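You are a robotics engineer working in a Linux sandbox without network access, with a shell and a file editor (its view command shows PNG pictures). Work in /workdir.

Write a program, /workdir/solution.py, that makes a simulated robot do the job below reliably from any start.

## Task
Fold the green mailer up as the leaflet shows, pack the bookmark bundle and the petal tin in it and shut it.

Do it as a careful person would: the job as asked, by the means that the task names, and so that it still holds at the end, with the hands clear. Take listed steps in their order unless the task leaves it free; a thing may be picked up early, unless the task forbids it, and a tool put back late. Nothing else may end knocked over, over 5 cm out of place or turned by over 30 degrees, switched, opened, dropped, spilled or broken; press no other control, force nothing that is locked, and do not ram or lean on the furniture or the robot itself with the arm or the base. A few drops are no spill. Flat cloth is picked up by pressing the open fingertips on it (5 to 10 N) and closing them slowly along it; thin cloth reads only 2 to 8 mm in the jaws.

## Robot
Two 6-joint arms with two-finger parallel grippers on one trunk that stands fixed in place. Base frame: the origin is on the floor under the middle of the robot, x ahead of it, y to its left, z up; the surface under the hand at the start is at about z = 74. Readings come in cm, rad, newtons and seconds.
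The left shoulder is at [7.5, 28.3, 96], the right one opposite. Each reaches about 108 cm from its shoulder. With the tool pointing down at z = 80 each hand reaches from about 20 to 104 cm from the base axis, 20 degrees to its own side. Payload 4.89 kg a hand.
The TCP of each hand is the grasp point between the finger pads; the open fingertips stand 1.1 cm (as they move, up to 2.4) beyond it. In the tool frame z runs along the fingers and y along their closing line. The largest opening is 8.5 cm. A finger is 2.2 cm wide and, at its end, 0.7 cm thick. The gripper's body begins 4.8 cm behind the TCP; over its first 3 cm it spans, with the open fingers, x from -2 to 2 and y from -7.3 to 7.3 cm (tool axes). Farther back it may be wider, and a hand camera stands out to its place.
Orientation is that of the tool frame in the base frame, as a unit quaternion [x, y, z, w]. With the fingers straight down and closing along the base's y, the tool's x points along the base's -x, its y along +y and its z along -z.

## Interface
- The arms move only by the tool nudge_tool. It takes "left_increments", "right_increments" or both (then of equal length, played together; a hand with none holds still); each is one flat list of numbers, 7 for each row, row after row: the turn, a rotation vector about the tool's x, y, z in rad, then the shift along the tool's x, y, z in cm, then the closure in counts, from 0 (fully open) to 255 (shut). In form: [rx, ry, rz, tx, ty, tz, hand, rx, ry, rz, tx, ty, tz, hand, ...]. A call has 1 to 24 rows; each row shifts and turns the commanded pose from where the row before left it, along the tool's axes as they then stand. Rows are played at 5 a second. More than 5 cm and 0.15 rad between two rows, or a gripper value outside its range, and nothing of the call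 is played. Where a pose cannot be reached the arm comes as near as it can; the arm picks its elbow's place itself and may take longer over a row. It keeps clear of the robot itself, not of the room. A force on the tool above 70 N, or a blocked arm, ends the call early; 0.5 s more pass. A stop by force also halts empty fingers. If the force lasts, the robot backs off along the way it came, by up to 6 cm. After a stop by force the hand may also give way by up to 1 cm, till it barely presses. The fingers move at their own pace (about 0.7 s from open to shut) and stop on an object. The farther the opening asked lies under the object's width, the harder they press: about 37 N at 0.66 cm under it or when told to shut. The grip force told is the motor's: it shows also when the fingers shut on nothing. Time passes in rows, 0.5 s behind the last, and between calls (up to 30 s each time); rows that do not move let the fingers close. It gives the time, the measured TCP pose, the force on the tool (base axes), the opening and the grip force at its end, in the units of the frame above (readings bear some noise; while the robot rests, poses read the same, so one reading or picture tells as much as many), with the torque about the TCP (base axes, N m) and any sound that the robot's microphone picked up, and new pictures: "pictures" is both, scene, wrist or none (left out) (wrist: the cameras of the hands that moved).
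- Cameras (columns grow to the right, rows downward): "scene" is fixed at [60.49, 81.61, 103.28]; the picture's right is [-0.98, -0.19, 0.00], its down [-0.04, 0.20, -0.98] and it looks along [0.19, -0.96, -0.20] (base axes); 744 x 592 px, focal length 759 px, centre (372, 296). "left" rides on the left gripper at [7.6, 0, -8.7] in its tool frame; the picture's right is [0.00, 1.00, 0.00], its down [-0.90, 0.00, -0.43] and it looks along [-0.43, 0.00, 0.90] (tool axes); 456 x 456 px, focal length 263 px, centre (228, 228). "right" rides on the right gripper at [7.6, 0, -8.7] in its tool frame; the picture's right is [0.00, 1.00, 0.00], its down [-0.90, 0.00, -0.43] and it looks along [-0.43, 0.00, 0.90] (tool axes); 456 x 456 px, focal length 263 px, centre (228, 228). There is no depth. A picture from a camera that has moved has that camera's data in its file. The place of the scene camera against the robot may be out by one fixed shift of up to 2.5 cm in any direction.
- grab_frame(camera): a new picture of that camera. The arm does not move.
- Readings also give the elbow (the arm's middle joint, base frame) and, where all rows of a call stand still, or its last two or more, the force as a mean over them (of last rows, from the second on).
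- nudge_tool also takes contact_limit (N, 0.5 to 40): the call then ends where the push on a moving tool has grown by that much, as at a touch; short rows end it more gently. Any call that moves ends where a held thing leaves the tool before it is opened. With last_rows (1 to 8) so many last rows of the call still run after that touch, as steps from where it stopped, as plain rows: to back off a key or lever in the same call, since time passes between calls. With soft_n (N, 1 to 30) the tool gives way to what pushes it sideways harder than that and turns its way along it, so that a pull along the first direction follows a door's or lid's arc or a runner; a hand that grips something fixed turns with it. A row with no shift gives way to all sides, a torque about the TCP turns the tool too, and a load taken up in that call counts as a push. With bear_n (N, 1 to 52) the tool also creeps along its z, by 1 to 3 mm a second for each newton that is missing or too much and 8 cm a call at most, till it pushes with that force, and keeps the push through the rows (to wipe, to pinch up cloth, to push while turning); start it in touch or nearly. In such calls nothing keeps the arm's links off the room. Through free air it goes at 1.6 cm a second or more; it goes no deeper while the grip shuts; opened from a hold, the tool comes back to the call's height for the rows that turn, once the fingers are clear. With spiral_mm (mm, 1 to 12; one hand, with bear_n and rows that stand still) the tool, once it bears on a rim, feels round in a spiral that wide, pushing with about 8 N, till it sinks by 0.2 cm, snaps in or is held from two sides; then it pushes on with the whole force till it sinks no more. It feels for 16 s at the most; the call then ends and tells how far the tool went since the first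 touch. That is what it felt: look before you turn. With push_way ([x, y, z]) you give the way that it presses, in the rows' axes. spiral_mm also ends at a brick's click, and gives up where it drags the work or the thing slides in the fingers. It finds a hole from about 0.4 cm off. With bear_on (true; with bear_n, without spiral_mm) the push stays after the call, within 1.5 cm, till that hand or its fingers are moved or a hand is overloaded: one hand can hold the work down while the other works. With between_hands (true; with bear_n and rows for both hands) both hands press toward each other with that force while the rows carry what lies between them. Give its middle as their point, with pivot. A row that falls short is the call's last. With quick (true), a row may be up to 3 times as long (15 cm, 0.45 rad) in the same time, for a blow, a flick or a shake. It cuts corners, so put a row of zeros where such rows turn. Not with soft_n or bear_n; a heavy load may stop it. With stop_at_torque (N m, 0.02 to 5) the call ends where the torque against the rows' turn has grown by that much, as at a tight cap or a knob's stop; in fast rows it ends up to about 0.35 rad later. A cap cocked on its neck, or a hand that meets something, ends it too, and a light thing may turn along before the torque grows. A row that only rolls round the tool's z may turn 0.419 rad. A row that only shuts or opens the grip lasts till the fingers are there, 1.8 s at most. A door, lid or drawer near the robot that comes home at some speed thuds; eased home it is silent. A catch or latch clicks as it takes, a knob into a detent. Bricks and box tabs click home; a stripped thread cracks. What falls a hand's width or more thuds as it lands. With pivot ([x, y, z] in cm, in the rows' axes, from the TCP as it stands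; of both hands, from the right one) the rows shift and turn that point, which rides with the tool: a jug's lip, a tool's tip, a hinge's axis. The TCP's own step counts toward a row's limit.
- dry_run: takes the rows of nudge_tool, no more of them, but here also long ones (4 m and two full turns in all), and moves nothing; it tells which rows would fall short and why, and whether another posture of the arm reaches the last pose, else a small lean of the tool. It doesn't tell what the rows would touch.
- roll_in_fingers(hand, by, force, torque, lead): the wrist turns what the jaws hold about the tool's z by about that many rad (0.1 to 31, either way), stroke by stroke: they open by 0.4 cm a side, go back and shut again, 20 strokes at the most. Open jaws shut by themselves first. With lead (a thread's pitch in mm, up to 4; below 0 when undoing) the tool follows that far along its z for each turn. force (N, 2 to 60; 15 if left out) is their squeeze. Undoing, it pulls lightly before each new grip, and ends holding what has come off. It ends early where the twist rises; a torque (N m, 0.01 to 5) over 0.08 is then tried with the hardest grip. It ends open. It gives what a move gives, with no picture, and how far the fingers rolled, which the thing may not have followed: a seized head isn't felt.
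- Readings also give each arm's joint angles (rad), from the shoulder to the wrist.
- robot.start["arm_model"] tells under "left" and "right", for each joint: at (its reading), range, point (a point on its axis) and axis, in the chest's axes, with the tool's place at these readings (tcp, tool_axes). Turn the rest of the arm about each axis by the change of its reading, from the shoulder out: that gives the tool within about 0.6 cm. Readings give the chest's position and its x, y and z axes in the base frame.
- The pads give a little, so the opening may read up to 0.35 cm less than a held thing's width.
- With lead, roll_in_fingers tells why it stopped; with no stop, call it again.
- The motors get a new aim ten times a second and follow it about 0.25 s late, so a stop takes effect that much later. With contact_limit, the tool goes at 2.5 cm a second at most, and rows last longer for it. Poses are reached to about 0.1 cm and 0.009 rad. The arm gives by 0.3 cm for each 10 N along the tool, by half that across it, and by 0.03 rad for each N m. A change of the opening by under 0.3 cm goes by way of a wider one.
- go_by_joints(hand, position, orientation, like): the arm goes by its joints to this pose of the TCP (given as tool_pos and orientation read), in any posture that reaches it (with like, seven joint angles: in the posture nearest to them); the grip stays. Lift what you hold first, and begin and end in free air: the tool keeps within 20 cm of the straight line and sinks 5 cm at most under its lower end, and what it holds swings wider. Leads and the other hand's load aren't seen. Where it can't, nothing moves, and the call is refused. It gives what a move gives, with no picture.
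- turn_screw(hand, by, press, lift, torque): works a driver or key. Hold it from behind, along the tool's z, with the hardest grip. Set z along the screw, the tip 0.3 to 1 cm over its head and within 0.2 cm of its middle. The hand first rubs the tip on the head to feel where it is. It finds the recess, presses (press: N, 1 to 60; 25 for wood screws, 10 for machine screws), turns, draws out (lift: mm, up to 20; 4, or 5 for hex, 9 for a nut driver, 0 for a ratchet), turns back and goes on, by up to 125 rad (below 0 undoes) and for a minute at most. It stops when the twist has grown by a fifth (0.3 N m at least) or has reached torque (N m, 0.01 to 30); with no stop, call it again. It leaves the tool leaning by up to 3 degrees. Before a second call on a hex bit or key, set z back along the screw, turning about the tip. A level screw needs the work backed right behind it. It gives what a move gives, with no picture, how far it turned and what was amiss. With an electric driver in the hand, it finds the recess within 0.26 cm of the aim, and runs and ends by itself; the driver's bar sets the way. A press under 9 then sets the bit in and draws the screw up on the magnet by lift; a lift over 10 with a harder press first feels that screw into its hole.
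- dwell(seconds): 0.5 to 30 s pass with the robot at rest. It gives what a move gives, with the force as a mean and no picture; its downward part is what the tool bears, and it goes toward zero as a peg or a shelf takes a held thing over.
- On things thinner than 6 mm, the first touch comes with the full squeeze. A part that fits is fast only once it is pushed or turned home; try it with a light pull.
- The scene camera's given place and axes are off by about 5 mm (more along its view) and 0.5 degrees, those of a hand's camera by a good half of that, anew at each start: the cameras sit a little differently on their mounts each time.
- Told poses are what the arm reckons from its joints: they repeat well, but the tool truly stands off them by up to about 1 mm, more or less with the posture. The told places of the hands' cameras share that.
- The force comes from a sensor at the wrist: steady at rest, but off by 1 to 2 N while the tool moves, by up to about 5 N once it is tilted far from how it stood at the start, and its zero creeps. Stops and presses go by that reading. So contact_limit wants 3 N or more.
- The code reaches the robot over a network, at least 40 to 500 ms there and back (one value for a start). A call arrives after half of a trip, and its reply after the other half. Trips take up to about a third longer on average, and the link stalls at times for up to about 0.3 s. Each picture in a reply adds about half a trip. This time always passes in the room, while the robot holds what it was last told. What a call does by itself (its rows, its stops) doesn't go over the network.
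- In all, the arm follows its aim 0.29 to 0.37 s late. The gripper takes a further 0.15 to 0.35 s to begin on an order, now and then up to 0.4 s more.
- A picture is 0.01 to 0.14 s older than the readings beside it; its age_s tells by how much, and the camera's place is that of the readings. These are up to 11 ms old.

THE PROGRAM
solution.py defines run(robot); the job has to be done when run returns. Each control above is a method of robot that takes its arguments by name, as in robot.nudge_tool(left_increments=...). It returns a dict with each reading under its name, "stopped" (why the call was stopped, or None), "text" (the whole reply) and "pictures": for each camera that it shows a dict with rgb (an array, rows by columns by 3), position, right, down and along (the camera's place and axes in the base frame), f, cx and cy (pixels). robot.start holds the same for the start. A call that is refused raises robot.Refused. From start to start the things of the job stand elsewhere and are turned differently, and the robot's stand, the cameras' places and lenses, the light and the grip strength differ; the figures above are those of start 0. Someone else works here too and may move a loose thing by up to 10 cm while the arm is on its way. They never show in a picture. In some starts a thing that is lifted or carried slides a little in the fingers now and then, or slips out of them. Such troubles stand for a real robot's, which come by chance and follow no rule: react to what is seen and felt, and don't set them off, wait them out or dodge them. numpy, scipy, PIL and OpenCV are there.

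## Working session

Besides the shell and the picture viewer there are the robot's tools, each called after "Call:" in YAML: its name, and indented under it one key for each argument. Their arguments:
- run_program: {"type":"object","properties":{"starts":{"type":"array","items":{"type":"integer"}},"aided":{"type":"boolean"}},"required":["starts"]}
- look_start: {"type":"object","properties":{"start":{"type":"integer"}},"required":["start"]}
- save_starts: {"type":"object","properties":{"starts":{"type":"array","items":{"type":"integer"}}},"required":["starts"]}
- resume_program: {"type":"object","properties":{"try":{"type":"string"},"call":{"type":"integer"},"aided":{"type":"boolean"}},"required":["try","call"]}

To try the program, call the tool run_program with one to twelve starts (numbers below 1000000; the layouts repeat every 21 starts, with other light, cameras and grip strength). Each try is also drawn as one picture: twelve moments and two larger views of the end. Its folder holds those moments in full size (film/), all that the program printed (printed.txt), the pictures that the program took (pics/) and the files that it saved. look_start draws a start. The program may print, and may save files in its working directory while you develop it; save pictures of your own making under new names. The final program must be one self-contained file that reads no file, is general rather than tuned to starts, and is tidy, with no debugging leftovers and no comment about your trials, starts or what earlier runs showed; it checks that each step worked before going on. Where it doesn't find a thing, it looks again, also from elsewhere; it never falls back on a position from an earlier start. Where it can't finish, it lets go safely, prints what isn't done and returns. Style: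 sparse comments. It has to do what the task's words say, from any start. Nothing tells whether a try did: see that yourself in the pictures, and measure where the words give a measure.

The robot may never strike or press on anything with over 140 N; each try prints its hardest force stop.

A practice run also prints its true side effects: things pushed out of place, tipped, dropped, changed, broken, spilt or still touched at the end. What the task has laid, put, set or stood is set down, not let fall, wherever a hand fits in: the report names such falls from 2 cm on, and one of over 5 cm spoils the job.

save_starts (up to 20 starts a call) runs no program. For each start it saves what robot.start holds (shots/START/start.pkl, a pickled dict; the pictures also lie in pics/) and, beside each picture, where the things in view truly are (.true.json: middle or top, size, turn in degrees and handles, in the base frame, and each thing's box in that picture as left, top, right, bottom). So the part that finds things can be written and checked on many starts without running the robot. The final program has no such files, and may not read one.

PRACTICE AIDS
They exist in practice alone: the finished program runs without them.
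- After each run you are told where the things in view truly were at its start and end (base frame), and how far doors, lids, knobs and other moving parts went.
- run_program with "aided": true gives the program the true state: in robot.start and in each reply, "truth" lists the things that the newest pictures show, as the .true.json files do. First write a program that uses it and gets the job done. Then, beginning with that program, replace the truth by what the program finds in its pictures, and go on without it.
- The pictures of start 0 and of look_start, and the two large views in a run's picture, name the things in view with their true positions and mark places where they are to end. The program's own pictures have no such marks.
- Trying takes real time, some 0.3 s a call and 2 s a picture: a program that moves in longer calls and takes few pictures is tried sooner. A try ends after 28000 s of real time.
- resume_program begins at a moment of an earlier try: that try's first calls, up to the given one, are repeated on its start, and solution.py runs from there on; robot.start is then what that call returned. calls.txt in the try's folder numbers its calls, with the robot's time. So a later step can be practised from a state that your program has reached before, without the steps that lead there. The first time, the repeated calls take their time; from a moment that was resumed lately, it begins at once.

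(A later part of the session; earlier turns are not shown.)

Call:
run_program:
  starts: [44,45,47,50,52,54]
  aided: true

```text
start 44: the program ran to its end; ended at 871 s after 296 calls; force stops 0; side effects: none; picture: runs/046_start44/film.png
truly, at the start (base frame, cm): green mailer middle [82.0, -6.5, 74.1], turned 145.0 degrees; bookmark bundle middle [100.7, 21.5, 74.8], turned -113.0 degrees; green mailer inside top [81.8, -6.8, 74.3], turned 145.0 degrees; petal tin middle [75.0, -39.1, 74.9], turned 134.0 degrees; green mailer tuck flap middle [67.7, -26.9, 74.1], turned to -0.0 degrees (shut 90.0, open 0.0); green mailer right lid wing middle [63.8, -14.5, 74.1], turned to 0.0 degrees (shut 90.0, open 0.0); green mailer lid middle [72.3, -20.3, 74.1], turned to -0.0 degrees (shut 90.0, open 0.0); green mailer right back ear middle [67.8, -6.8, 74.1], turned to 0.0 degrees (shut 90.0, open 0.0); green mailer back wall middle [77.1, -13.5, 74.1], turned to -0.0 degrees (shut 90.0, open 0.0); green mailer left lid wing middle [80.7, -26.4, 74.1], turned to 0.0 degrees (shut 90.0, open 0.0); green mailer right inner wall middle [66.8, 4.2, 74.1], turned to 0.0 degrees (shut 90.0, open 0.0); green mailer right front ear middle [77.5, 7.0, 74.1], turned to -0.0 degrees (shut 90.0, open 0.0); green mailer right wall top middle [69.4, 2.4, 74.1], turned to 0.0 degrees (shut 90.0, open 0.0); green mailer left back ear middle [86.6, -20.0, 74.1], turned to 0.0 degrees (shut 90.0, open 0.0); green mailer right outer wall middle [72.0, 0.6, 74.1], turned to -0.0 degrees (shut 90.0, open 0.0); green mailer left outer wall middle [92.1, -13.5, 74.1], turned to -0.0 degrees (shut 90.0, open 0.0)
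truly, at the end (base frame, cm): green mailer middle [73.5, 6.6, 74.1], turned -92.0 degrees; green mailer left wall top middle [73.8, 15.6, 80.0], turned to 82.9 degrees (shut 90.0, open 0.0); green mailer right wall top middle [73.2, -2.4, 80.0], turned to 82.1 degrees (shut 90.0, open 0.0); green mailer left front ear middle [70.4, 15.7, 77.1], turned to 89.5 degrees (shut 90.0, open 0.0); green mailer right front ear middle [69.8, -2.3, 77.1], turned to 89.5 degrees (shut 90.0, open 0.0); green mailer lid middle [73.8, 6.6, 79.9], turned to 92.5 degrees (shut 90.0, open 0.0); green mailer left lid wing middle [74.1, 14.8, 77.8], turned to 89.4 degrees (shut 90.0, open 0.0); green mailer right lid wing middle [73.5, -1.7, 77.8], turned to 88.9 degrees (shut 90.0, open 0.0); green mailer left inner wall middle [73.8, 15.2, 77.2], turned to 96.3 degrees (shut 90.0, open 0.0); green mailer right inner wall middle [73.2, -2.1, 77.2], turned to 97.1 degrees (shut 90.0, open 0.0); green mailer left outer wall middle [73.8, 15.9, 77.1], turned to 89.5 degrees (shut 90.0, open 0.0); green mailer right outer wall middle [73.2, -2.8, 77.1], turned to 89.5 degrees (shut 90.0, open 0.0); green mailer tuck flap middle [68.2, 6.8, 77.3], turned to 86.4 degrees (shut 90.0, open 0.0); green mailer front wall middle [67.6, 6.8, 77.0], turned to 85.8 degrees (shut 90.0, open 0.0); green mailer back wall middle [79.2, 6.4, 77.1], turned to 88.1 degrees (shut 90.0, open 0.0)
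truly, parts that move: green mailer tuck flap turns from 90 (shut) to 0 (open) degrees: -0 at the start, -1.6 to 110.5 on the way, 86.4 at the end; green mailer right lid wing turns from 90 (shut) to 0 (open) degrees: 0 at the start, 0 to 165.2 on the way, 88.9 at the end; green mailer lid turns from 90 (shut) to 0 (open) degrees: -0 at the start, -5.3 to 92.5 on the way, 92.5 at the end; green mailer right back ear turns from 90 (shut) to 0 (open) degrees: 0 at the start, -3.4 to 165.1 on the way, 89.5 at the end; green mailer back wall turns from 90 (shut) to 0 (open) degrees: -0 at the start, -1.1 to 136.7 on the way, 88.1 at the end; green mailer left lid wing turns from 90 (shut) to 0 (open) degrees: 0 at the start, 0 to 169 on the way, 89.4 at the end; green mailer right inner wall turns from 90 (shut) to 0 (open) degrees: 0 at the start, 0 to 110.7 on the way, 97.1 at the end; green mailer right front ear turns from 90 (shut) to 0 (open) degrees: -0 at the start, -2.7 to 162.3 on the way, 89.5 at the end

start 45: the program ran to its end; ended at 600 s after 244 calls; force stops 0; side effects: none; picture: runs/046_start45/film.png
truly, at the start (base frame, cm): green mailer middle [80.2, -22.5, 74.1], turned 22.0 degrees; bookmark bundle middle [79.6, 24.1, 74.8], turned 62.0 degrees; green mailer inside top [80.1, -22.1, 74.3], turned 22.0 degrees; petal tin middle [75.2, -43.4, 74.9], turned 10.0 degrees; green mailer left inner wall middle [63.0, -29.6, 74.1], turned to 0.0 degrees (shut 90.0, open 0.0); green mailer left wall top middle [65.9, -28.4, 74.1], turned to 0.0 degrees (shut 90.0, open 0.0); green mailer left outer wall middle [68.9, -27.1, 74.1], turned to -0.0 degrees (shut 90.0, open 0.0); green mailer left back ear middle [66.4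, -19.1, 74.1], turned to 0.0 degrees (shut 90.0, open 0.0); green mailer left front ear middle [72.8, -34.6, 74.1], turned to -0.0 degrees (shut 90.0, open 0.0); green mailer left lid wing middle [64.2, -10.7, 74.1], turned to 0.0 degrees (shut 90.0, open 0.0); green mailer tuck flap middle [70.8, 0.6, 74.1], turned to -0.0 degrees (shut 90.0, open 0.0); green mailer back wall middle [77.0, -14.6, 74.1], turned to -0.0 degrees (shut 90.0, open 0.0); green mailer front wall middle [83.5, -30.4, 74.1], turned to 0.0 degrees (shut 90.0, open 0.0); green mailer lid middle [73.8, -6.8, 74.1], turned to -0.0 degrees (shut 90.0, open 0.0); green mailer right lid wing middle [83.3, -2.8, 74.1], turned to 0.0 degrees (shut 90.0, open 0.0)
truly, at the end (base frame, cm): green mailer middle [68.9, 7.2, 74.1], turned -89.0 degrees; bookmark bundle middle [88.7, 38.4, 74.8], turned 62.0 degrees; green mailer inside top [69.3, 7.3, 74.3], turned -89.0 degrees; petal tin middle [75.2, -43.4, 74.9], turned 10.0 degrees; green mailer tuck flap middle [75.7, 7.4, 93.4], turned to 0.5 degrees (shut 90.0, open 0.0); green mailer left lid wing middle [75.0, 17.7, 85.5], turned to 0.1 degrees (shut 90.0, open 0.0); green mailer right lid wing middle [75.4, -3.0, 85.5], turned to 0.1 degrees (shut 90.0, open 0.0); green mailer left inner wall middle [68.7, 18.6, 80.4], turned to 67.2 degrees (shut 90.0, open 0.0); green mailer lid middle [75.2, 7.4, 85.4], turned to 0.2 degrees (shut 90.0, open 0.0); green mailer right wall top middle [69.0, -1.8, 80.0], turned to 76.6 degrees (shut 90.0, open 0.0); green mailer left wall top middle [68.6, 20.9, 78.5], turned to 34.3 degrees (shut 90.0, open 0.0); green mailer left front ear middle [65.4, 16.4, 77.1], turned to 84.3 degrees (shut 90.0, open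 0.0); green mailer right front ear middle [65.7, -1.8, 77.1], turned to 89.5 degrees (shut 90.0, open 0.0); green mailer right inner wall middle [69.0, -1.4, 77.3], turned to 102.5 degrees (shut 90.0, open 0.0); green mailer right outer wall middle [69.0, -2.1, 77.1], turned to 89.6 degrees (shut 90.0, open 0.0); green mailer left outer wall middle [68.7, 18.7, 76.1], turned to 43.1 degrees (shut 90.0, open 0.0)
truly, parts that move: green mailer left inner wall turns from 90 (shut) to 0 (open) degrees: 0 at the start, 0 to 117.3 on the way, 67.2 at the end; green mailer left wall top turns from 90 (shut) to 0 (open) degrees: 0 at the start, 0 to 88.1 on the way, 34.3 at the end; green mailer left outer wall turns from 90 (shut) to 0 (open) degrees: -0 at the start, -1.1 to 90.4 on the way, 43.1 at the end; green mailer left back ear turns from 90 (shut) to 0 (open) degrees: 0 at the start, -3.2 to 162.2 on the way, 84.1 at the end; green mailer left front ear turns from 90 (shut) to 0 (open) degrees: -0 at the start, -4.6 to 163.3 on the way, 84.3 at the end; green mailer left lid wing turns from 90 (shut) to 0 (open) degrees: 0 at the start, 0 to 0.3 on the way, 0.1 at the end; green mailer tuck flap turns from 90 (shut) to 0 (open) degrees: -0 at the start, -0 to 1.1 on the way, 0.5 at the end; green mailer back wall turns from 90 (shut) to 0 (open) degrees: -0 at the start, -0.5 to 136.6 on the way, 86 at the end

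start 47: the program ran to its end; ended at 682 s after 273 calls; force stops 0; side effects: none; picture: runs/046_start47/film.png
truly, at the start (base frame, cm): green mailer middle [70.3, 6.1, 74.1], turned -74.0 degrees; bookmark bundle middle [74.0, 38.2, 74.8], turned 67.0 degrees; green mailer inside top [70.7, 6.2, 74.3], turned -74.0 degrees; petal tin middle [73.2, -31.2, 74.9], turned 110.0 degrees; green mailer left inner wall middle [65.2, 24.0, 74.1], turned to 0.0 degrees (shut 90.0, open 0.0); green mailer left wall top middle [66.1, 21.0, 74.1], turned to 0.0 degrees (shut 90.0, open 0.0); green mailer left outer wall middle [67.0, 17.9, 74.1], turned to -0.0 degrees (shut 90.0, open 0.0); green mailer left front ear middle [59.1, 14.8, 74.1], turned to -0.0 degrees (shut 90.0, open 0.0); green mailer right front ear middle [65.4, -7.3, 74.1], turned to -0.0 degrees (shut 90.0, open 0.0); green mailer left back ear middle [75.3, 19.4, 74.1], turned to 0.0 degrees (shut 90.0, open 0.0); green mailer right inner wall middle [75.4, -11.9, 74.1], turned to 0.0 degrees (shut 90.0, open 0.0); green mailer right wall top middle [74.6, -8.8, 74.1], turned to 0.0 degrees (shut 90.0, open 0.0); green mailer front wall middle [62.1, 3.8, 74.1], turned to 0.0 degrees (shut 90.0, open 0.0); green mailer right outer wall middle [73.7, -5.7, 74.1], turned to -0.0 degrees (shut 90.0, open 0.0); green mailer left lid wing middle [83.9, 20.7, 74.1], turned to 0.0 degrees (shut 90.0, open 0.0); green mailer back wall middle [78.6, 8.4, 74.1], turned to -0.0 degrees (shut 90.0, open 0.0)
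truly, at the end (base frame, cm): green mailer middle [69.2, 6.6, 74.1], turned -92.0 degrees; green mailer right wall top middle [68.9, -2.4, 80.0], turned to 81.1 degrees (shut 90.0, open 0.0); green mailer left wall top middle [69.5, 15.6, 80.0], turned to 85.5 degrees (shut 90.0, open 0.0); green mailer right front ear middle [65.5, -2.3, 77.1], turned to 89.5 degrees (shut 90.0, open 0.0); green mailer left front ear middle [66.1, 15.7, 77.1], turned to 89.4 degrees (shut 90.0, open 0.0); green mailer lid middle [69.8, 6.6, 80.0], turned to 93.6 degrees (shut 90.0, open 0.0); green mailer right lid wing middle [69.4, -1.7, 77.9], turned to 88.9 degrees (shut 90.0, open 0.0); green mailer left lid wing middle [69.9, 14.8, 77.9], turned to 89.2 degrees (shut 90.0, open 0.0); green mailer right inner wall middle [68.9, -2.1, 77.2], turned to 98.1 degrees (shut 90.0, open 0.0); green mailer right outer wall middle [68.9, -2.8, 77.1], turned to 89.5 degrees (shut 90.0, open 0.0); green mailer left inner wall middle [69.5, 15.2, 77.2], turned to 93.7 degrees (shut 90.0, open 0.0); green mailer left outer wall middle [69.5, 15.9, 77.1], turned to 89.5 degrees (shut 90.0, open 0.0); green mailer tuck flap middle [64.1, 6.7, 77.6], turned to 84.6 degrees (shut 90.0, open 0.0); green mailer front wall middle [63.3, 6.8, 77.0], turned to 84.8 degrees (shut 90.0, open 0.0); green mailer back wall middle [75.1, 6.4, 77.1], turned to 85.5 degrees (shut 90.0, open 0.0)
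truly, parts that move: green mailer left inner wall turns from 90 (shut) to 0 (open) degrees: 0 at the start, 0 to 109.1 on the way, 93.7 at the end; green mailer left wall top turns from 90 (shut) to 0 (open) degrees: 0 at the start, 0 to 93.5 on the way, 85.5 at the end; green mailer left outer wall turns from 90 (shut) to 0 (open) degrees: -0 at the start, -0 to 90.3 on the way, 89.5 at the end; green mailer left front ear turns from 90 (shut) to 0 (open) degrees: -0 at the start, -1.8 to 170 on the way, 89.4 at the end; green mailer right front ear turns from 90 (shut) to 0 (open) degrees: -0 at the start, -1.8 to 162.7 on the way, 89.5 at the end; green mailer left back ear turns from 90 (shut) to 0 (open) degrees: 0 at the start, -2.6 to 163.4 on the way, 89.5 at the end; green mailer right inner wall turns from 90 (shut) to 0 (open) degrees: 0 at the start, 0 to 109.2 on the way, 98.1 at the end; green mailer right wall top turns from 90 (shut) to 0 (open) degrees: 0 at the start, 0 to 97.9 on the way, 81.1 at the end

start 50: the program ran to its end; ended at 663 s after 244 calls; force stops 1, the hardest at 75 N; side effects: none; picture: runs/046_start50/film.png
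truly, at the start (base frame, cm): green mailer middle [73.6, -9.5, 74.1], turned -124.0 degrees; bookmark bundle middle [81.2, 25.7, 74.8], turned -36.0 degrees; green mailer inside top [73.9, -9.7, 74.3], turned -124.0 degrees; petal tin middle [67.9, -37.8, 74.9], turned 56.0 degrees; green mailer right inner wall middle [63.2, -25.1, 74.1], turned to 0.0 degrees (shut 90.0, open 0.0); green mailer right wall top middle [65.0, -22.4, 74.1], turned to 0.0 degrees (shut 90.0, open 0.0); green mailer right front ear middle [60.2, -14.4, 74.1], turned to -0.0 degrees (shut 90.0, open 0.0); green mailer right outer wall middle [66.8, -19.7, 74.1], turned to -0.0 degrees (shut 90.0, open 0.0); green mailer left front ear middle [72.9, 4.7, 74.1], turned to -0.0 degrees (shut 90.0, open 0.0); green mailer front wall middle [66.5, -4.8, 74.1], turned to 0.0 degrees (shut 90.0, open 0.0); green mailer right back ear middle [74.2, -23.7, 74.1], turned to 0.0 degrees (shut 90.0, open 0.0); green mailer left outer wall middle [80.3, 0.7, 74.1], turned to -0.0 degrees (shut 90.0, open 0.0); green mailer left wall top middle [82.1, 3.4, 74.1], turned to 0.0 degrees (shut 90.0, open 0.0); green mailer left inner wall middle [83.9, 6.1, 74.1], turned to 0.0 degrees (shut 90.0, open 0.0); green mailer right lid wing middle [82.1, -27.5, 74.1], turned to 0.0 degrees (shut 90.0, open 0.0); green mailer back wall middle [80.7, -14.2, 74.1], turned to -0.0 degrees (shut 90.0, open 0.0)
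truly, at the end (base frame, cm): green mailer middle [67.3, 5.7, 74.1], turned -90.0 degrees; bookmark bundle middle [67.4, 5.5, 75.1], turned -89.0 degrees; green mailer inside top [67.7, 5.7, 74.3], turned -90.0 degrees; petal tin middle [67.3, 5.6, 76.9], turned 90.0 degrees; green mailer right wall top middle [67.4, -3.3, 80.0], turned to 76.3 degrees (shut 90.0, open 0.0); green mailer right front ear middle [63.9, -3.4, 77.1], turned to 89.5 degrees (shut 90.0, open 0.0); green mailer right lid wing middle [71.5, -2.5, 85.6], turned to 88.4 degrees (shut 90.0, open 0.0); green mailer right inner wall middle [67.4, -3.0, 77.3], turned to 102.8 degrees (shut 90.0, open 0.0); green mailer right outer wall middle [67.4, -3.7, 77.1], turned to 89.6 degrees (shut 90.0, open 0.0); green mailer front wall middle [61.4, 5.6, 77.0], turned to 84.5 degrees (shut 90.0, open 0.0); green mailer right back ear middle [70.7, -3.3, 77.1], turned to 89.5 degrees (shut 90.0, open 0.0); green mailer lid middle [73.6, 5.7, 85.4], turned to 1.4 degrees (shut 90.0, open 0.0); green mailer tuck flap middle [72.2, 5.7, 92.9], turned to 39.3 degrees (shut 90.0, open 0.0); green mailer back wall middle [73.1, 5.7, 77.1], turned to 86.2 degrees (shut 90.0, open 0.0); green mailer left wall top middle [67.2, 14.7, 80.0], turned to 84.4 degrees (shut 90.0, open 0.0); green mailer left lid wing middle [71.4, 14.0, 85.6], turned to 88.3 degrees (shut 90.0, open 0.0)
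truly, parts that move: green mailer right inner wall turns from 90 (shut) to 0 (open) degrees: 0 at the start, 0 to 109.5 on the way, 102.8 at the end; green mailer right wall top turns from 90 (shut) to 0 (open) degrees: 0 at the start, 0 to 82.1 on the way, 76.3 at the end; green mailer right front ear turns from 90 (shut) to 0 (open) degrees: -0 at the start, -3.3 to 160.9 on the way, 89.5 at the end; green mailer right outer wall turns from 90 (shut) to 0 (open) degrees: -0 at the start, -0 to 90.4 on the way, 89.6 at the end; green mailer left front ear turns from 90 (shut) to 0 (open) degrees: -0 at the start, -3.3 to 164.7 on the way, 89.4 at the end; green mailer front wall turns from 90 (shut) to 0 (open) degrees: 0 at the start, 0 to 136.3 on the way, 84.5 at the end; green mailer right back ear turns from 90 (shut) to 0 (open) degrees: 0 at the start, -3 to 163.3 on the way, 89.5 at the end; green mailer left outer wall turns from 90 (shut) to 0 (open) degrees: -0 at the start, -0.1 to 90.3 on the way, 89.5 at the end

start 52: the program ran to its end; ended at 748 s after 284 calls; force stops 0; side effects: none; picture: runs/046_start52/film.png
truly, at the start (base frame, cm): green mailer middle [77.6, 1.0, 74.1], turned -43.0 degrees; bookmark bundle middle [81.8, 32.6, 74.8], turned 116.0 degrees; green mailer inside top [77.9, 1.3, 74.3], turned -43.0 degrees; petal tin middle [91.2, -36.3, 74.9], turned 38.0 degrees; green mailer right front ear middle [80.2, -13.0, 74.1], turned to -0.0 degrees (shut 90.0, open 0.0); green mailer front wall middle [71.8, -5.2, 74.1], turned to 0.0 degrees (shut 90.0, open 0.0); green mailer left lid wing middle [81.8, 20.5, 74.1], turned to 0.0 degrees (shut 90.0, open 0.0); green mailer right outer wall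 middle [86.5, -7.4, 74.1], turned to -0.0 degrees (shut 90.0, open 0.0); green mailer right wall top middle [88.9, -9.7, 74.1], turned to 0.0 degrees (shut 90.0, open 0.0); green mailer right inner wall middle [91.2, -11.8, 74.1], turned to 0.0 degrees (shut 90.0, open 0.0); green mailer left back ear middle [75.0, 15.0, 74.1], turned to 0.0 degrees (shut 90.0, open 0.0); green mailer left front ear middle [63.5, 2.7, 74.1], turned to -0.0 degrees (shut 90.0, open 0.0); green mailer left inner wall middle [64.0, 13.8, 74.1], turned to 0.0 degrees (shut 90.0, open 0.0); green mailer left wall top middle [66.3, 11.6, 74.1], turned to 0.0 degrees (shut 90.0, open 0.0); green mailer left outer wall middle [68.7, 9.4, 74.1], turned to -0.0 degrees (shut 90.0, open 0.0); green mailer right back ear middle [91.7, -0.8, 74.1], turned to 0.0 degrees (shut 90.0, open 0.0)
truly, at the end (base frame, cm): green mailer middle [74.9, 5.6, 74.1], turned -87.0 degrees; green mailer left wall top middle [74.4, 14.6, 80.0], turned to 85.9 degrees (shut 90.0, open 0.0); green mailer right wall top middle [75.4, -3.4, 80.0], turned to 81.5 degrees (shut 90.0, open 0.0); green mailer left front ear middle [71.0, 14.4, 77.1], turned to 89.4 degrees (shut 90.0, open 0.0); green mailer left lid wing middle [75.1, 13.8, 77.8], turned to 88.9 degrees (shut 90.0, open 0.0); green mailer right front ear middle [72.0, -3.6, 77.1], turned to 89.5 degrees (shut 90.0, open 0.0); green mailer lid middle [75.7, 5.6, 80.0], turned to 95.7 degrees (shut 90.0, open 0.0); green mailer right lid wing middle [76.1, -2.6, 77.8], turned to 88.9 degrees (shut 90.0, open 0.0); green mailer left inner wall middle [74.4, 14.2, 77.1], turned to 93.4 degrees (shut 90.0, open 0.0); green mailer left outer wall middle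 [74.4, 14.9, 77.1], turned to 89.5 degrees (shut 90.0, open 0.0); green mailer right inner wall middle [75.4, -3.1, 77.2], turned to 97.7 degrees (shut 90.0, open 0.0); green mailer right outer wall middle [75.5, -3.8, 77.1], turned to 89.5 degrees (shut 90.0, open 0.0); green mailer tuck flap middle [69.9, 5.3, 77.5], turned to 82.4 degrees (shut 90.0, open 0.0); green mailer front wall middle [69.0, 5.2, 77.0], turned to 85.4 degrees (shut 90.0, open 0.0); green mailer back wall middle [80.9, 5.9, 77.1], turned to 83.8 degrees (shut 90.0, open 0.0)
truly, parts that move: green mailer right front ear turns from 90 (shut) to 0 (open) degrees: -0 at the start, -2.8 to 161.5 on the way, 89.5 at the end; green mailer front wall turns from 90 (shut) to 0 (open) degrees: 0 at the start, 0 to 136 on the way, 85.4 at the end; green mailer left lid wing turns from 90 (shut) to 0 (open) degrees: 0 at the start, 0 to 169.6 on the way, 88.9 at the end; green mailer right outer wall turns from 90 (shut) to 0 (open) degrees: -0 at the start, -0 to 90.3 on the way, 89.5 at the end; green mailer right wall top turns from 90 (shut) to 0 (open) degrees: 0 at the start, 0 to 96.8 on the way, 81.5 at the end; green mailer right inner wall turns from 90 (shut) to 0 (open) degrees: 0 at the start, 0 to 108.7 on the way, 97.7 at the end; green mailer left back ear turns from 90 (shut) to 0 (open) degrees: 0 at the start, -2.7 to 163.2 on the way, 89.4 at the end; green mailer left front ear turns from 90 (shut) to 0 (open) degrees: -0 at the start, -2.8 to 164.7 on the way, 89.4 at the end

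start 54: the program ran to its end; ended at 600 s after 233 calls; force stops 0; side effects: none; picture: runs/046_start54/film.png
truly, at the start (base frame, cm): green mailer middle [84.5, -5.1, 74.1], turned 123.0 degrees; bookmark bundle middle [81.2, 28.7, 74.8], turned -153.0 degrees; green mailer inside top [84.1, -5.3, 74.3], turned 123.0 degrees; petal tin middle [79.5, -47.3, 74.9], turned -95.0 degrees; green mailer tuck flap middle [63.6, -18.8, 74.1], turned to -0.0 degrees (shut 90.0, open 0.0); green mailer right inner wall middle [74.2, 10.5, 74.1], turned to 0.0 degrees (shut 90.0, open 0.0); green mailer right back ear middle [71.1, -0.1, 74.1], turned to 0.0 degrees (shut 90.0, open 0.0); green mailer right wall top middle [75.9, 7.8, 74.1], turned to 0.0 degrees (shut 90.0, open 0.0); green mailer right lid wing middle [64.5, -5.9, 74.1], turned to 0.0 degrees (shut 90.0, open 0.0); green mailer left lid wing middle [75.9, -23.1, 74.1], turned to 0.0 degrees (shut 90.0, open 0.0); green mailer lid middle [70.3, -14.4, 74.1], turned to -0.0 degrees (shut 90.0, open 0.0); green mailer right outer wall middle [77.7, 5.1, 74.1], turned to -0.0 degrees (shut 90.0, open 0.0); green mailer right front ear middle [85.2, 9.1, 74.1], turned to -0.0 degrees (shut 90.0, open 0.0); green mailer back wall middle [77.3, -9.8, 74.1], turned to -0.0 degrees (shut 90.0, open 0.0); green mailer left back ear middle [83.8, -19.3, 74.1], turned to 0.0 degrees (shut 90.0, open 0.0)
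truly, at the end (base frame, cm): green mailer middle [73.8, 6.1, 74.1], turned -89.0 degrees; bookmark bundle middle [74.0, 5.9, 75.1], turned 91.0 degrees; green mailer inside top [74.2, 6.1, 74.3], turned -89.0 degrees; petal tin middle [73.9, 6.2, 76.9], turned -67.0 degrees; green mailer right wall top middle [74.0, -2.9, 80.0], turned to 80.5 degrees (shut 90.0, open 0.0); green mailer right front ear middle [70.7, -3.0, 77.1], turned to 89.5 degrees (shut 90.0, open 0.0); green mailer right lid wing middle [78.0, -2.0, 85.6], turned to 89.0 degrees (shut 90.0, open 0.0); green mailer right inner wall middle [74.0, -2.5, 77.2], turned to 98.7 degrees (shut 90.0, open 0.0); green mailer right outer wall middle [74.0, -3.2, 77.1], turned to 89.6 degrees (shut 90.0, open 0.0); green mailer front wall middle [68.0, 6.0, 77.0], turned to 86.4 degrees (shut 90.0, open 0.0); green mailer lid middle [79.9, 6.3, 85.4], turned to 0.5 degrees (shut 90.0, open 0.0); green mailer tuck flap middle [78.6, 6.2, 92.9], turned to 39.7 degrees (shut 90.0, open 0.0); green mailer back wall middle [79.6, 6.2, 77.1], turned to 87.3 degrees (shut 90.0, open 0.0); green mailer left lid wing middle [77.6, 14.4, 85.6], turned to 89.7 degrees (shut 90.0, open 0.0); green mailer left wall top middle [73.6, 15.1, 80.0], turned to 85.6 degrees (shut 90.0, open 0.0); green mailer left front ear middle [70.3, 15.1, 77.1], turned to 89.5 degrees (shut 90.0, open 0.0)
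truly, parts that move: green mailer tuck flap turns from 90 (shut) to 0 (open) degrees: -0 at the start, -0.9 to 80.6 on the way, 39.7 at the end; green mailer right inner wall turns from 90 (shut) to 0 (open) degrees: 0 at the start, 0 to 107.9 on the way, 98.7 at the end; green mailer right back ear turns from 90 (shut) to 0 (open) degrees: 0 at the start, -2.9 to 160.1 on the way, 89.5 at the end; green mailer right wall top turns from 90 (shut) to 0 (open) degrees: 0 at the start, -0.1 to 99 on the way, 80.5 at the end; green mailer right lid wing turns from 90 (shut) to 0 (open) degrees: 0 at the start, 0 to 170.7 on the way, 89 at the end; green mailer left lid wing turns from 90 (shut) to 0 (open) degrees: 0 at the start, 0 to 172 on the way, 89.7 at the end; green mailer lid turns from 90 (shut) to 0 (open) degrees: -0 at the start, -4.8 to 6 on the way, 0.5 at the end; green mailer right outer wall turns from 90 (shut) to 0 (open) degrees: -0 at the start, -0 to 90.3 on the way, 89.6 at the end
```

```bash
cd /workdir; dev/logs 046 "NOTE|SETB|TROUB|s square_walls M|square_walls (17|19)|latch|roll_open|push_lid|draw" 200 | sed -E 's/ R-ok| L-ok| [RL][fb]e=[0-9]+//g'
```

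```text
== 046_start44
#6 14s draw_near -1 -179.0859853610498 [-10.84 1.86 0]
#145 439s square_walls 17 r F[-1 3 14] g8.50 l* F[3 0 4] g0.32 
#147 443s square_walls 19 r* F[0 0 3] g8.50 l F[1 -5 16] g0.32 
#154 463s square_walls M 73.2 6.2 -91 F=87 B=81 | err -0.15 -0.20 -0.2 
#154 463s SETBACK the walls aren't upright square_walls:28<roll_open_sides:8 g 0.00 0.32
#171 521s square_walls 17 r F[0 2 16] g8.50 l* F[2 0 4] g0.32 
#173 526s square_walls 19 r* F[0 0 3] g8.50 l F[2 -3 14] g0.32 
#180 546s square_walls M 73.0 6.3 -91 F=87 B=86 | err -0.11 -0.12 0.2 Lbe+3
 #186 NOTE stopped in row 24 (right hand): the held thing left the tool
#199 601s latch 3 r F[1 -1 17] g0.91 l* F[-1 0 -1] g2.03 M 73.1 6.4 -91 F=86 Ro=90 Rt=80 Ri=101 Lo=90 Lt=74 Li=105 B=85
 #200 NOTE heard: click, click
#201 603s latch 4 r F[0 -2 17] g0.91 l* F[0 0 0] M 73.1 6.4 -91 F=86 Ro=90 Rt=80 Ri=100 Lo=90 Lt=75 Li=104 B=85
 #202 NOTE heard: click, click
#203 606s latch 4 r F[0 0 17] g0.91 l* F[1 -3 17] M 73.1 6.4 -91 F=86 Ro=90 Rt=80 Ri=100 Lo=90 Lt=82 Li=97 B=85
#205 609s latch 3 r* F[1 0 -1] g2.03 l F[0 -4 18] M 73.1 6.4 -91 Lo=90 Lt=83 Li=96 B=85
#207 612s latch 4 r* F[0 -1 1] l F[0 -4 18] M 73.1 6.4 -91 Lo=90 Lt=83 Li=96 B=85
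#209 614s latch 4 r* F[0 -2 16] l F[0 -3 18] M 73.2 6.4 -91 Ro=90 Rt=82 Ri=98 Lo=90 Lt=83 Li=96 B=87
#213 620s roll_open_sides M 73.1 6.4 -91 Ro=90 Rt=82 Ri=97 Lo=90 Lt=83 Li=96 B=84 | err -0.30 0.05 -0.2 Lfe+10 Lo+3
 #220 NOTE stopped in row 14 (left hand): the held thing left the tool
#277 825s push_lid_flaps M 73.3 6.6 -91 T=40 Rw=87 Ro=90 Rt=82 Ri=97 Lw=89 Lo=90 Lt=83 Li=96 B=85 | err -0.26 -0.05 -0.7 T-3
#280 839s push_lid 4 r* F[1 0 1] l F[0 0 -1] M 73.3 6.6 -91 F=86 B=86 T=40 Rw=87 Ro=90 Rt=82 Ri=97 Lw=89 Lt=83 Li=96
#282 842s push_lid 4 r* F[1 -3 14] l F[-1 0 -1] M 73.3 6.6 -91 F=86 B=86 T=40 Rw=87 Ro=90 Rt=82 Ri=97 Lw=89 Lt=83 Li=96
#284 847s push_lid 6 r F[1 -3 14] l* F[0 0 0] g4.09 M 73.3 6.6 -91 F=86 B=86 T=40 Rw=87 Ro=90 Rt=82 Ri=97 Lw=89 Lt=83 Li=96
#286 851s push_lid 7 r F[0 -3 14] l* F[-1 -1 4] g4.13 M 73.3 6.6 -91 F=86 B=86 L=6 T=103 Rw=87 Ro=90 Rt=82 Ri=97 Lw=89 Lt=83 Li=96
#289 861s push_lid 8 r F[0 0 13] l* F[0 -1 3] g4.09 M 73.5 6.6 -92 F=86 L=92 T=86 Rw=89 Ro=90 Rt=82 Ri=97 Lw=89 Lt=83 Li=96 B=88
#291 864s push_lid 9 r F[1 -1 13] l* F[-1 0 -1] g4.09 M 73.5 6.6 -92 F=86 B=88 L=92 T=86 Rw=89 Ro=90 Rt=82 Ri=97 Lw=89 Lt=83
#293 866s push_lid 10 r* F[0 0 0] l F[0 0 -1] g4.09 M 73.5 6.6 -92 F=86 L=92 T=86 Rw=89 Ro=90 Rt=82 Ri=97 Lw=89 Lt=83 Li=96 B=88
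#296 870s push_lid M 73.5 6.6 -92 F=86 B=88 L=92 T=86 Rw=89 Ro=90 Rt=82 Ri=97 Lw=89 Lo=90 Lt=83 Li=96 | err -0.27 -0.06 -0.0 Lw-14
== 046_start45
#134 363s square_walls 17 r F[0 -1 6] g8.53 l* F[3 1 2] g0.31 
#136 366s square_walls 19 r* F[0 -3 -2] g8.47 l F[3 -3 13] g0.31 
#143 384s square_walls M 68.7 6.4 -89 F=87 B=83 | err -0.04 -0.02 -0.1 
 #158 NOTE stopped in row 24 (left hand): the held thing left the tool
#162 434s latch 3 r F[0 -1 0] g0.92 l* F[0 0 -1] g2.04 M 69.0 6.5 -89 F=86 Ro=90 Rt=73 Ri=107 Lo=90 Lt=71 Li=108 B=84
#164 436s latch 4 r F[0 -1 0] g0.92 l* F[1 0 -1] M 69.0 6.5 -89 F=86 Ro=90 Rt=73 Ri=107 Lo=90 Lt=71 Li=108 B=83
#166 438s latch 4 r F[-1 1 0] g0.92 l* F[4 -2 17] M 69.0 6.5 -89 F=86 Ro=90 Rt=73 Ri=108 Lo=90 Lt=70 Li=109 B=84
#168 440s latch 3 r* F[-1 -1 -1] g2.04 l F[2 -1 16] M 69.0 6.5 0.2 -89 t1 | Ro=90 Rt=72 Ri=107 Lo=90 Lt=70 Li=109 B=83
#170 441s latch 4 r* F[0 0 0] l F[2 -2 17] M 69.0 6.5 0.2 -89 t1 | Ro=90 Rt=72 Ri=107 Lo=90 Lt=70 Li=109 B=83
 #171 NOTE heard: click, click
#172 443s latch 4 r* F[0 -3 16] l F[5 -1 15] M 69.0 6.5 -89 Lo=90 Lt=70 Li=109 B=84
#176 447s roll_open_sides M 69.0 6.7 -89 Lo=90 Lt=70 Li=109 B=83 | err -0.05 0.06 -0.3 Lt+12 Li-11
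 #182 NOTE stopped in row 6 (left hand): the held thing left the tool
#184 481s latch 3 r F[0 0 0] g0.92 l* F[1 0 -1] g3.54 M 68.9 6.8 -89 F=86 Ro=90 Rt=80 Ri=100 Lo=48 Lt=45 Li=48 B=84
#186 483s latch 4 r F[0 -1 0] g0.92 l* F[1 0 -1] g3.54 M 68.9 6.8 -89 F=86 Ro=90 Rt=80 Ri=100 Lo=48 Lt=45 Li=48 B=84
#188 485s latch 4 r F[0 -1 0] g0.92 l* F[1 1 -1] g3.54 M 68.9 6.8 -89 F=86 Ro=90 Rt=80 Ri=100 Lo=48 Lt=45 Li=48 B=84
#190 487s latch 3 r* F[0 -1 0] g2.04 l F[1 0 -1] g3.54 M 68.9 6.8 -89 Ro=90 Rt=79 Ri=100 Lo=48 Lt=45 Li=48 B=84
#192 489s latch 4 r* F[-1 0 0] l F[1 0 -1] g3.54 M 68.9 6.8 -89 Ro=90 Rt=79 Ri=100 Lo=48 Lt=45 Li=48 B=84
#194 490s latch 4 r* F[0 -4 17] l F[1 0 -1] g3.54 M 68.9 6.8 -89 Ro=90 Rt=79 Ri=100 Lo=48 Lt=45 Li=48 B=84
#198 495s roll_open_sides M 68.9 6.7 -89 Ro=90 Rt=79 Ri=100 Lo=48 Lt=45 Li=48 B=84 | err -0.11 0.09 -0.0 Lfe+5 Lt+36 Li-40
 #203 NOTE stopped in row 20 (left hand): the held thing left the tool
#207 531s latch 3 r F[-1 -1 0] g0.92 l* F[1 0 -1] g2.04 M 68.9 6.8 -89 F=86 Ro=90 Rt=79 Ri=102 Lo=52 Lt=36 Li=64 B=86
#209 532s latch 4 r F[-1 -1 -1] g0.92 l* F[1 1 0] M 68.9 6.8 -89 F=86 Ro=90 Rt=79 Ri=102 Lo=51 Lt=40 Li=71 B=87
#211 534s latch 4 r F[-1 0 0] g0.92 l* F[2 -3 18] M 68.9 6.8 -89 F=86 Ro=90 Rt=79 Ri=102 Lo=52 Lt=40 Li=80 B=87
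#213 537s latch 3 r* F[0 -1 -1] g2.04 l F[3 -2 17] M 68.9 6.8 -89 Ro=90 Rt=78 Ri=102 Lo=52 Lt=40 Li=81 B=87
#215 539s latch 4 r* F[-1 -1 -1] l F[3 -3 17] M 68.9 6.8 -89 Ro=90 Rt=78 Ri=102 Lo=52 Lt=40 Li=81 B=87
#217 541s latch 4 r* F[-2 -2 15] l F[2 -1 16] M 68.9 6.8 -89 Ro=90 Rt=78 Ri=102 Lo=52 Lt=40 Li=81 B=87
#221 545s roll_open_sides M 68.9 6.8 -89 Ro=90 Rt=78 Ri=102 Lo=50 Lt=36 Li=64 B=86 | err -0.22 0.01 -0.1 Rt+4 Ri-4 Lfe+6 Lt+45 Li-50
#229 584s latch 3 r F[0 -1 0] g0.92 l* F[1 0 -1] g2.01 M 68.9 7.3 -89 F=86 Ro=90 Rt=77 Ri=103 Lo=52 Lt=34 Li=67 B=86
#231 586s latch 4 r F[-1 -1 1] g0.92 l* F[0 0 0] M 68.9 7.3 -89 F=86 Ro=90 Rt=77 Ri=103 Lo=45 Lt=39 Li=75 B=87
#233 588s latch 4 r F[-1 0 0] g0.92 l* F[2 -3 19] M 68.9 7.3 -89 F=86 Ro=90 Rt=77 Ri=103 Lo=44 Lt=39 Li=84 B=87
#235 590s latch 3 r* F[-1 0 -1] g2.04 l F[2 -2 19] M 68.9 7.3 -89 Ro=90 Rt=76 Ri=103 Lo=44 Lt=39 Li=84 B=87
#237 592s latch 4 r* F[-1 -1 0] l F[3 -2 19] M 68.9 7.3 -89 Ro=90 Rt=76 Ri=103 Lo=44 Lt=39 Li=84 B=87
#239 594s latch 4 r* F[-1 -4 18] l F[3 -1 18] M 68.9 7.3 -89 Ro=90 Rt=77 Ri=102 Lo=44 Lt=39 Li=84 B=87
 #240 NOTE stopped in row 3 (left hand): the held thing left the tool
#244 599s roll_open_sides M 68.9 7.2 -89 Ro=90 Rt=77 Ri=102 Lo=43 Lt=34 Li=67 B=87 | err -0.27 0.03 0.0 Rt+4 Ri-4 Lfe+6 Lt+47 Li+31
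#244 599s TROUBLE Trouble("a side wall doesn't latch") insist:831 < roll_sides:1250 < run:1452
== 046_start47
#135 343s square_walls 17 r F[-1 7 12] g8.51 l* F[-1 0 0] g0.32 
#137 347s square_walls 19 r* F[0 4 0] g8.47 l F[-2 -1 12] g0.32 
#144 365s square_walls M 69.1 6.2 -90 F=87 B=81 | err -0.01 -0.02 -0.3 
#144 365s SETBACK the walls aren't upright square_walls:28<roll_open_sides:8 g 0.00 0.29
#160 414s square_walls 17 r F[-1 6 9] g8.51 l* F[-1 2 2] g0.32 
#162 418s square_walls 19 r* F[0 3 0] g8.51 l F[-2 0 11] g0.32 
#169 436s square_walls M 69.0 6.3 -90 F=87 B=87 | err -0.04 -0.03 0.3 
 #186 NOTE heard: click, click
#190 487s latch 3 r F[0 -1 15] g0.97 l* F[-1 1 -1] g2.03 M 69.1 6.5 -90 F=85 Ro=90 Rt=80 Ri=100 Lo=90 Lt=74 Li=104 B=85
#192 488s latch 4 r F[0 -1 15] g0.97 l* F[-1 1 0] M 69.1 6.5 -90 F=85 Ro=90 Rt=80 Ri=100 Lo=90 Lt=75 Li=104 B=85
 #193 NOTE heard: click, click
#194 490s latch 4 r F[-1 0 14] g0.97 l* F[2 -1 17] M 69.1 6.5 -90 F=85 Ro=90 Rt=80 Ri=100 Lo=90 Lt=82 Li=97 B=85
#196 492s latch 3 r* F[0 0 0] g1.96 l F[1 -1 15] M 69.1 6.5 0.2 -90 t1 | Lo=90 Lt=86 Li=93 B=84
#198 494s latch 4 r* F[0 0 0] l F[0 -2 16] M 69.1 6.5 0.2 -90 t1 | Lo=90 Lt=87 Li=93 B=84
#200 496s latch 4 r* F[0 -1 13] l F[3 0 15] M 69.1 6.5 -90 Lo=90 Lt=87 Li=93 B=85
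#204 500s roll_open_sides M 69.1 6.5 -90 Lo=90 Lt=87 Li=93 B=85 | err -0.04 0.03 0.2 Lt-6 Li+5
#253 645s push_lid_flaps M 68.6 6.6 -90 T=40 Rw=88 Lw=89 Lo=90 Lt=86 Li=94 B=86 | err -0.13 0.15 -0.6 L+5 T-6 Lw+4 Lt-5 Li+4
#256 659s push_lid 4 r* F[0 0 0] l F[-2 0 1] M 68.6 6.6 -90 F=85 B=87 T=40 Rw=88 Lw=89 Lt=86
#258 660s push_lid 4 r* F[1 -3 16] l F[-2 0 1] M 68.6 6.6 -90 F=85 B=87 T=40 Rw=88 Lt=86 Li=94
#260 664s push_lid 6 r F[1 -3 16] l* F[-1 0 1] g4.05 M 68.6 6.6 -90 F=85 B=87 T=40 Rw=88 Lw=89 Lt=86
#262 667s push_lid 7 r F[1 -3 16] l* F[0 -1 5] g4.08 M 68.6 6.6 -90 F=85 B=87 L=6 T=102 Rw=88 Lw=89 Lt=86
 #264 NOTE stopped in row 4 (left hand): the held thing left the tool
#266 675s push_lid 8 r F[0 0 2] l* F[0 0 3] g4.05 M 69.2 6.6 -92 F=85 L=94 T=85 Rw=89 Lw=89 Lt=86 Li=94 B=86
#268 677s push_lid 9 r F[0 1 1] l* F[0 0 0] g4.05 M 69.2 6.6 -92 F=85 B=86 L=94 T=85 Rw=89 Lw=89 Lt=86
#270 679s push_lid 10 r* F[0 1 0] l F[0 1 0] g4.05 M 69.2 6.6 -92 F=85 L=94 T=85 Rw=89 Lw=89 Lt=86 Li=94 B=86
#273 682s push_lid M 69.2 6.6 -92 F=85 B=86 L=94 T=85 Rw=89 Lw=89 Lo=90 Lt=86 Li=94 | err -0.12 0.07 -0.0 B+3 Lw+4 Lt-4 Li+4
== 046_start50
#123 343s square_walls 17 r F[-6 0 13] g8.53 l* F[0 0 4] g0.32 
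#125 348s square_walls 19 r* F[-6 -2 0] g8.53 l F[-2 -2 13] g0.32 
#132 366s square_walls M 68.6 6.3 -89 F=87 B=83 | err 0.03 0.12 -0.4 Lbe+3
 #147 NOTE stopped in row 24 (left hand): the held thing left the tool
#151 416s latch 3 r F[1 0 1] g0.92 l* F[0 0 0] g1.99 M 68.9 6.4 -89 F=87 Ro=90 Rt=71 Ri=109 Lo=90 Lt=71 Li=108 B=84
#153 418s latch 4 r F[1 0 0] g0.92 l* F[0 0 1] M 68.9 6.4 -89 F=87 Ro=90 Rt=71 Ri=109 Lo=90 Lt=71 Li=108 B=84
#155 420s latch 4 r F[0 1 0] g0.92 l* F[3 -3 18] M 68.9 6.4 -89 F=87 Ro=90 Rt=71 Ri=109 Lo=90 Lt=70 Li=109 B=84
#157 423s latch 3 r* F[0 0 -1] g1.99 l F[2 -3 18] M 68.9 6.4 0.2 -89 t1 | Ro=90 Rt=71 Ri=108 Lo=90 Lt=70 Li=109 B=83
#159 424s latch 4 r* F[1 0 1] l F[2 -3 19] M 68.9 6.4 0.2 -89 t1 | Ro=90 Rt=71 Ri=108 Lo=90 Lt=70 Li=109 B=83
 #160 NOTE heard: click, click
#161 426s latch 4 r* F[1 -2 17] l F[4 -1 17] M 68.9 6.4 -89 Lo=90 Lt=70 Li=109 B=84
#165 431s roll_open_sides M 68.9 6.5 -89 Lo=90 Lt=70 Li=109 B=84 | err 0.06 0.04 -0.2 Lt+11 Li-11
 #170 NOTE stopped in row 5 (left hand): the force on the tool passed its limit at 75 N (the readings are from after the stop)
#170 456s SETBACK stopped in row 5 (left hand): the force on the tool passed its limit at 75 N (the readings are from after the stop); the commanded pose is now the measured one roll_open_sides:5 g 0.
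 #183 NOTE heard: click, click
#184 503s latch 3 r F[1 0 0] g0.92 l* F[0 0 0] g1.99 M 69.0 5.8 -89 F=85 Ro=90 Rt=78 Ri=102 Lo=90 Lt=83 Li=96 B=84
#186 504s latch 4 r F[0 1 0] g0.92 l* F[0 0 1] M 69.0 5.8 -89 F=85 Ro=90 Rt=78 Ri=102 Lo=90 Lt=83 Li=96 B=84
#188 506s latch 4 r F[1 0 0] g0.92 l* F[0 -2 8] M 69.1 5.8 -89 F=85 Ro=90 Rt=78 Ri=102 Lo=90 Lt=84 Li=96 B=86
#190 509s latch 3 r* F[0 0 -1] g1.99 l F[0 -2 8] M 69.1 5.8 -90 Ro=90 Rt=77 Ri=102 Lo=90 Lt=84 Li=96 B=86
#192 511s latch 4 r* F[1 0 0] l F[1 -1 8] M 69.1 5.8 -90 Ro=90 Rt=77 Ri=102 Lo=90 Lt=84 Li=96 B=86
#194 513s latch 4 r* F[2 -2 16] l F[1 0 7] M 69.1 5.8 -90 Ro=90 Rt=77 Ri=102 Lo=90 Lt=84 Li=96 B=86
#198 517s roll_open_sides M 67.5 5.8 -89 Ro=90 Rt=77 Ri=102 Lo=90 Lt=84 Li=96 B=84 | err 0.05 0.05 -0.2 Rt+4 Ri-4 Lt-3
#244 663s push_lid_flaps est 67.2 5.7 -89 F=85 B=84 T=41 Rw=87 Lw=88
#244 663s TROUBLE Refused('row 2 steps farther than a row can; nothing moved') _answer:53 < call:67 < g:1379 < play:213 < move:224 < travel:859 < views:877 < views_of_box:888 < look:894 < look:1428 < 
== 046_start52
#123 335s square_walls 17 r F[-2 1 14] g8.53 l* F[3 1 4] g0.37 
#125 339s square_walls 19 r* F[-2 -2 2] g8.53 l F[2 -3 15] g0.31 
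#132 357s square_walls M 74.2 6.4 -89 F=87 B=79 | err 0.03 0.14 0.4 
#132 357s SETBACK the walls aren't upright square_walls:28<roll_open_sides:8 g 0.00 0.31
#149 407s square_walls 17 r F[-3 0 18] g8.53 l* F[2 1 4] g0.31 
#151 411s square_walls 19 r* F[-2 -2 4] g8.53 l F[2 -2 17] g0.31 
#158 429s square_walls M 74.5 5.9 -88 F=87 B=90 | err -0.06 0.08 0.2 Lfe+3
#158 429s SETBACK the walls aren't upright square_walls:28<roll_open_sides:8 g 0.00 0.31
#175 479s square_walls 17 r F[-2 0 15] g8.53 l* F[3 1 5] g0.37 
#177 483s square_walls 19 r* F[-1 -2 3] g8.53 l F[2 -2 14] g0.31 
#184 501s square_walls M 74.6 5.5 -87 F=87 B=86 | err -0.05 0.17 -0.1 
#203 550s latch 3 r F[-1 0 14] g0.93 l* F[1 0 0] g2.05 M 75.2 5.8 -87 F=86 Ro=90 Rt=75 Ri=105 Lo=90 Lt=73 Li=106 B=86
#205 551s latch 4 r F[-1 1 14] g0.93 l* F[1 0 1] M 75.2 5.8 -87 F=86 Ro=90 Rt=75 Ri=105 Lo=90 Lt=74 Li=106 B=86
 #206 NOTE heard: click, click
#207 553s latch 4 r F[-2 1 13] g0.93 l* F[0 -4 21] M 75.2 5.8 -87 F=86 Ro=90 Rt=75 Ri=105 Lo=90 Lt=86 Li=94 B=86
#209 555s latch 3 r* F[0 0 0] g2.05 l F[1 -4 20] M 75.2 5.8 -87 Ro=90 Rt=76 Ri=103 Lo=90 Lt=88 Li=93 B=86
#211 557s latch 4 r* F[0 0 1] l F[1 -5 21] M 75.2 5.8 -87 Ro=90 Rt=76 Ri=103 Lo=90 Lt=88 Li=92 B=85
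 #212 NOTE heard: click, click
#213 559s latch 4 r* F[-1 -3 13] l F[1 -3 20] M 75.2 5.8 -87 Ro=90 Rt=82 Ri=98 Lo=90 Lt=88 Li=92 B=86
#217 563s roll_open_sides M 75.1 5.6 -87 Ro=90 Rt=82 Ri=98 Lo=90 Lt=87 Li=92 B=85 | err -0.04 0.14 0.4 Lt-6 Li+6
#265 710s push_lid_flaps M 74.8 5.6 -87 T=39 Rw=88 Ro=90 Rt=82 Ri=98 Lw=88 Lo=90 Lt=86 Li=93 B=84 | err 0.17 0.17 0.5 Rw+3 Lt-5 Li+5 B+3
#268 724s push_lid 4 r* F[0 0 1] l F[1 1 1] M 74.8 5.6 -87 F=85 B=85 T=39 Rw=88 Ro=90 Rt=82 Ri=98 Lw=88 Lt=86
#270 726s push_lid 4 r* F[1 -4 15] l F[1 1 0] M 74.8 5.6 -87 F=85 B=85 T=39 Rw=88 Ro=90 Rt=82 Ri=98 Lt=86 Li=93
#272 729s push_lid 6 r F[1 -3 16] l* F[1 0 1] g4.09 M 74.8 5.6 -87 F=85 B=85 T=39 Rw=88 Ro=90 Rt=82 Ri=98 Lw=88 Lt=86
#274 732s push_lid 7 r F[1 -3 15] l* F[0 -1 4] g4.09 M 74.9 5.6 -87 F=85 B=85 L=6 T=101 Rw=88 Ro=90 Rt=82 Ri=98 Lw=88 Lt=86
#277 741s push_lid 8 r F[1 -1 14] l* F[1 0 3] g4.09 M 74.9 5.6 -87 F=85 L=96 T=82 Rw=89 Ro=90 Rt=82 Ri=98 Lw=89 Lt=86 Li=93 B=84
#279 743s push_lid 9 r F[2 -1 15] l* F[1 0 0] g4.09 M 74.9 5.6 -87 F=85 B=84 L=96 T=82 Rw=89 Ro=90 Rt=82 Ri=98 Lw=89 Lt=86
#281 745s push_lid 10 r* F[1 0 0] l F[1 0 0] g4.09 M 74.9 5.6 -87 F=85 L=96 T=82 Rw=89 Ro=90 Rt=82 Ri=98 Lw=89 Lt=86 Li=93 B=84
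#284 748s push_lid M 74.9 5.6 -87 F=85 B=84 L=96 T=82 Rw=89 Ro=90 Rt=82 Ri=98 Lw=89 Lo=90 Lt=86 Li=93 | err -0.04 0.14 0.4 L-8 T+5 Lt-5 Li+5
== 046_start54
#138 365s square_walls 17 r F[4 2 10] g8.51 l* F[3 -2 0] g0.32 
#140 369s square_walls 19 r* F[4 -2 -2] g8.48 l F[3 -7 13] g0.32 
#147 387s square_walls M 73.4 6.1 -89 F=87 B=88 | err 0.03 0.20 -0.5 
 #163 NOTE heard: click, click
#166 435s latch 3 r F[-1 -2 16] g0.91 l* F[1 -1 0] g2.03 M 74.0 6.2 -89 F=86 Ro=90 Rt=80 Ri=100 Lo=90 Lt=76 Li=103 B=87
#168 436s latch 4 r F[0 -2 16] g0.91 l* F[0 -1 0] M 74.0 6.2 -89 F=86 Ro=90 Rt=80 Ri=100 Lo=90 Lt=77 Li=102 B=87
 #169 NOTE heard: click, click
#170 438s latch 4 r F[-1 -1 16] g0.91 l* F[1 -3 16] M 74.0 6.2 -89 F=86 Ro=90 Rt=80 Ri=100 Lo=90 Lt=84 Li=95 B=87
#172 440s latch 3 r* F[-1 0 0] g2.03 l F[1 -4 16] M 74.0 6.2 -89 Lo=90 Lt=86 Li=93 B=87
#174 442s latch 4 r* F[-1 0 0] l F[1 -4 16] M 74.0 6.2 -89 Lo=90 Lt=86 Li=93 B=87
#176 444s latch 4 r* F[-1 -4 16] l F[1 -3 16] M 74.0 6.2 -89 Lo=90 Lt=86 Li=93 B=87
#180 448s roll_open_sides M 74.0 6.1 -89 Lo=90 Lt=86 Li=93 B=86 | err 0.07 0.11 -0.1 Lt-5 Li+5
#197 499s draw_near 1 145.6743131105155 [-1.54 8.87 0]
#233 600s push_lid_flaps est 73.8 6.0 -89 F=87 B=86 T=41 Rw=87 Lw=88
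#233 600s TROUBLE Refused('row 2 steps farther than a row can; nothing moved') _answer:53 < call:67 < g:1379 < play:213 < move:224 < travel:859 < views:877 < views_of_box:888 < look:894 < look:1428 < 
```

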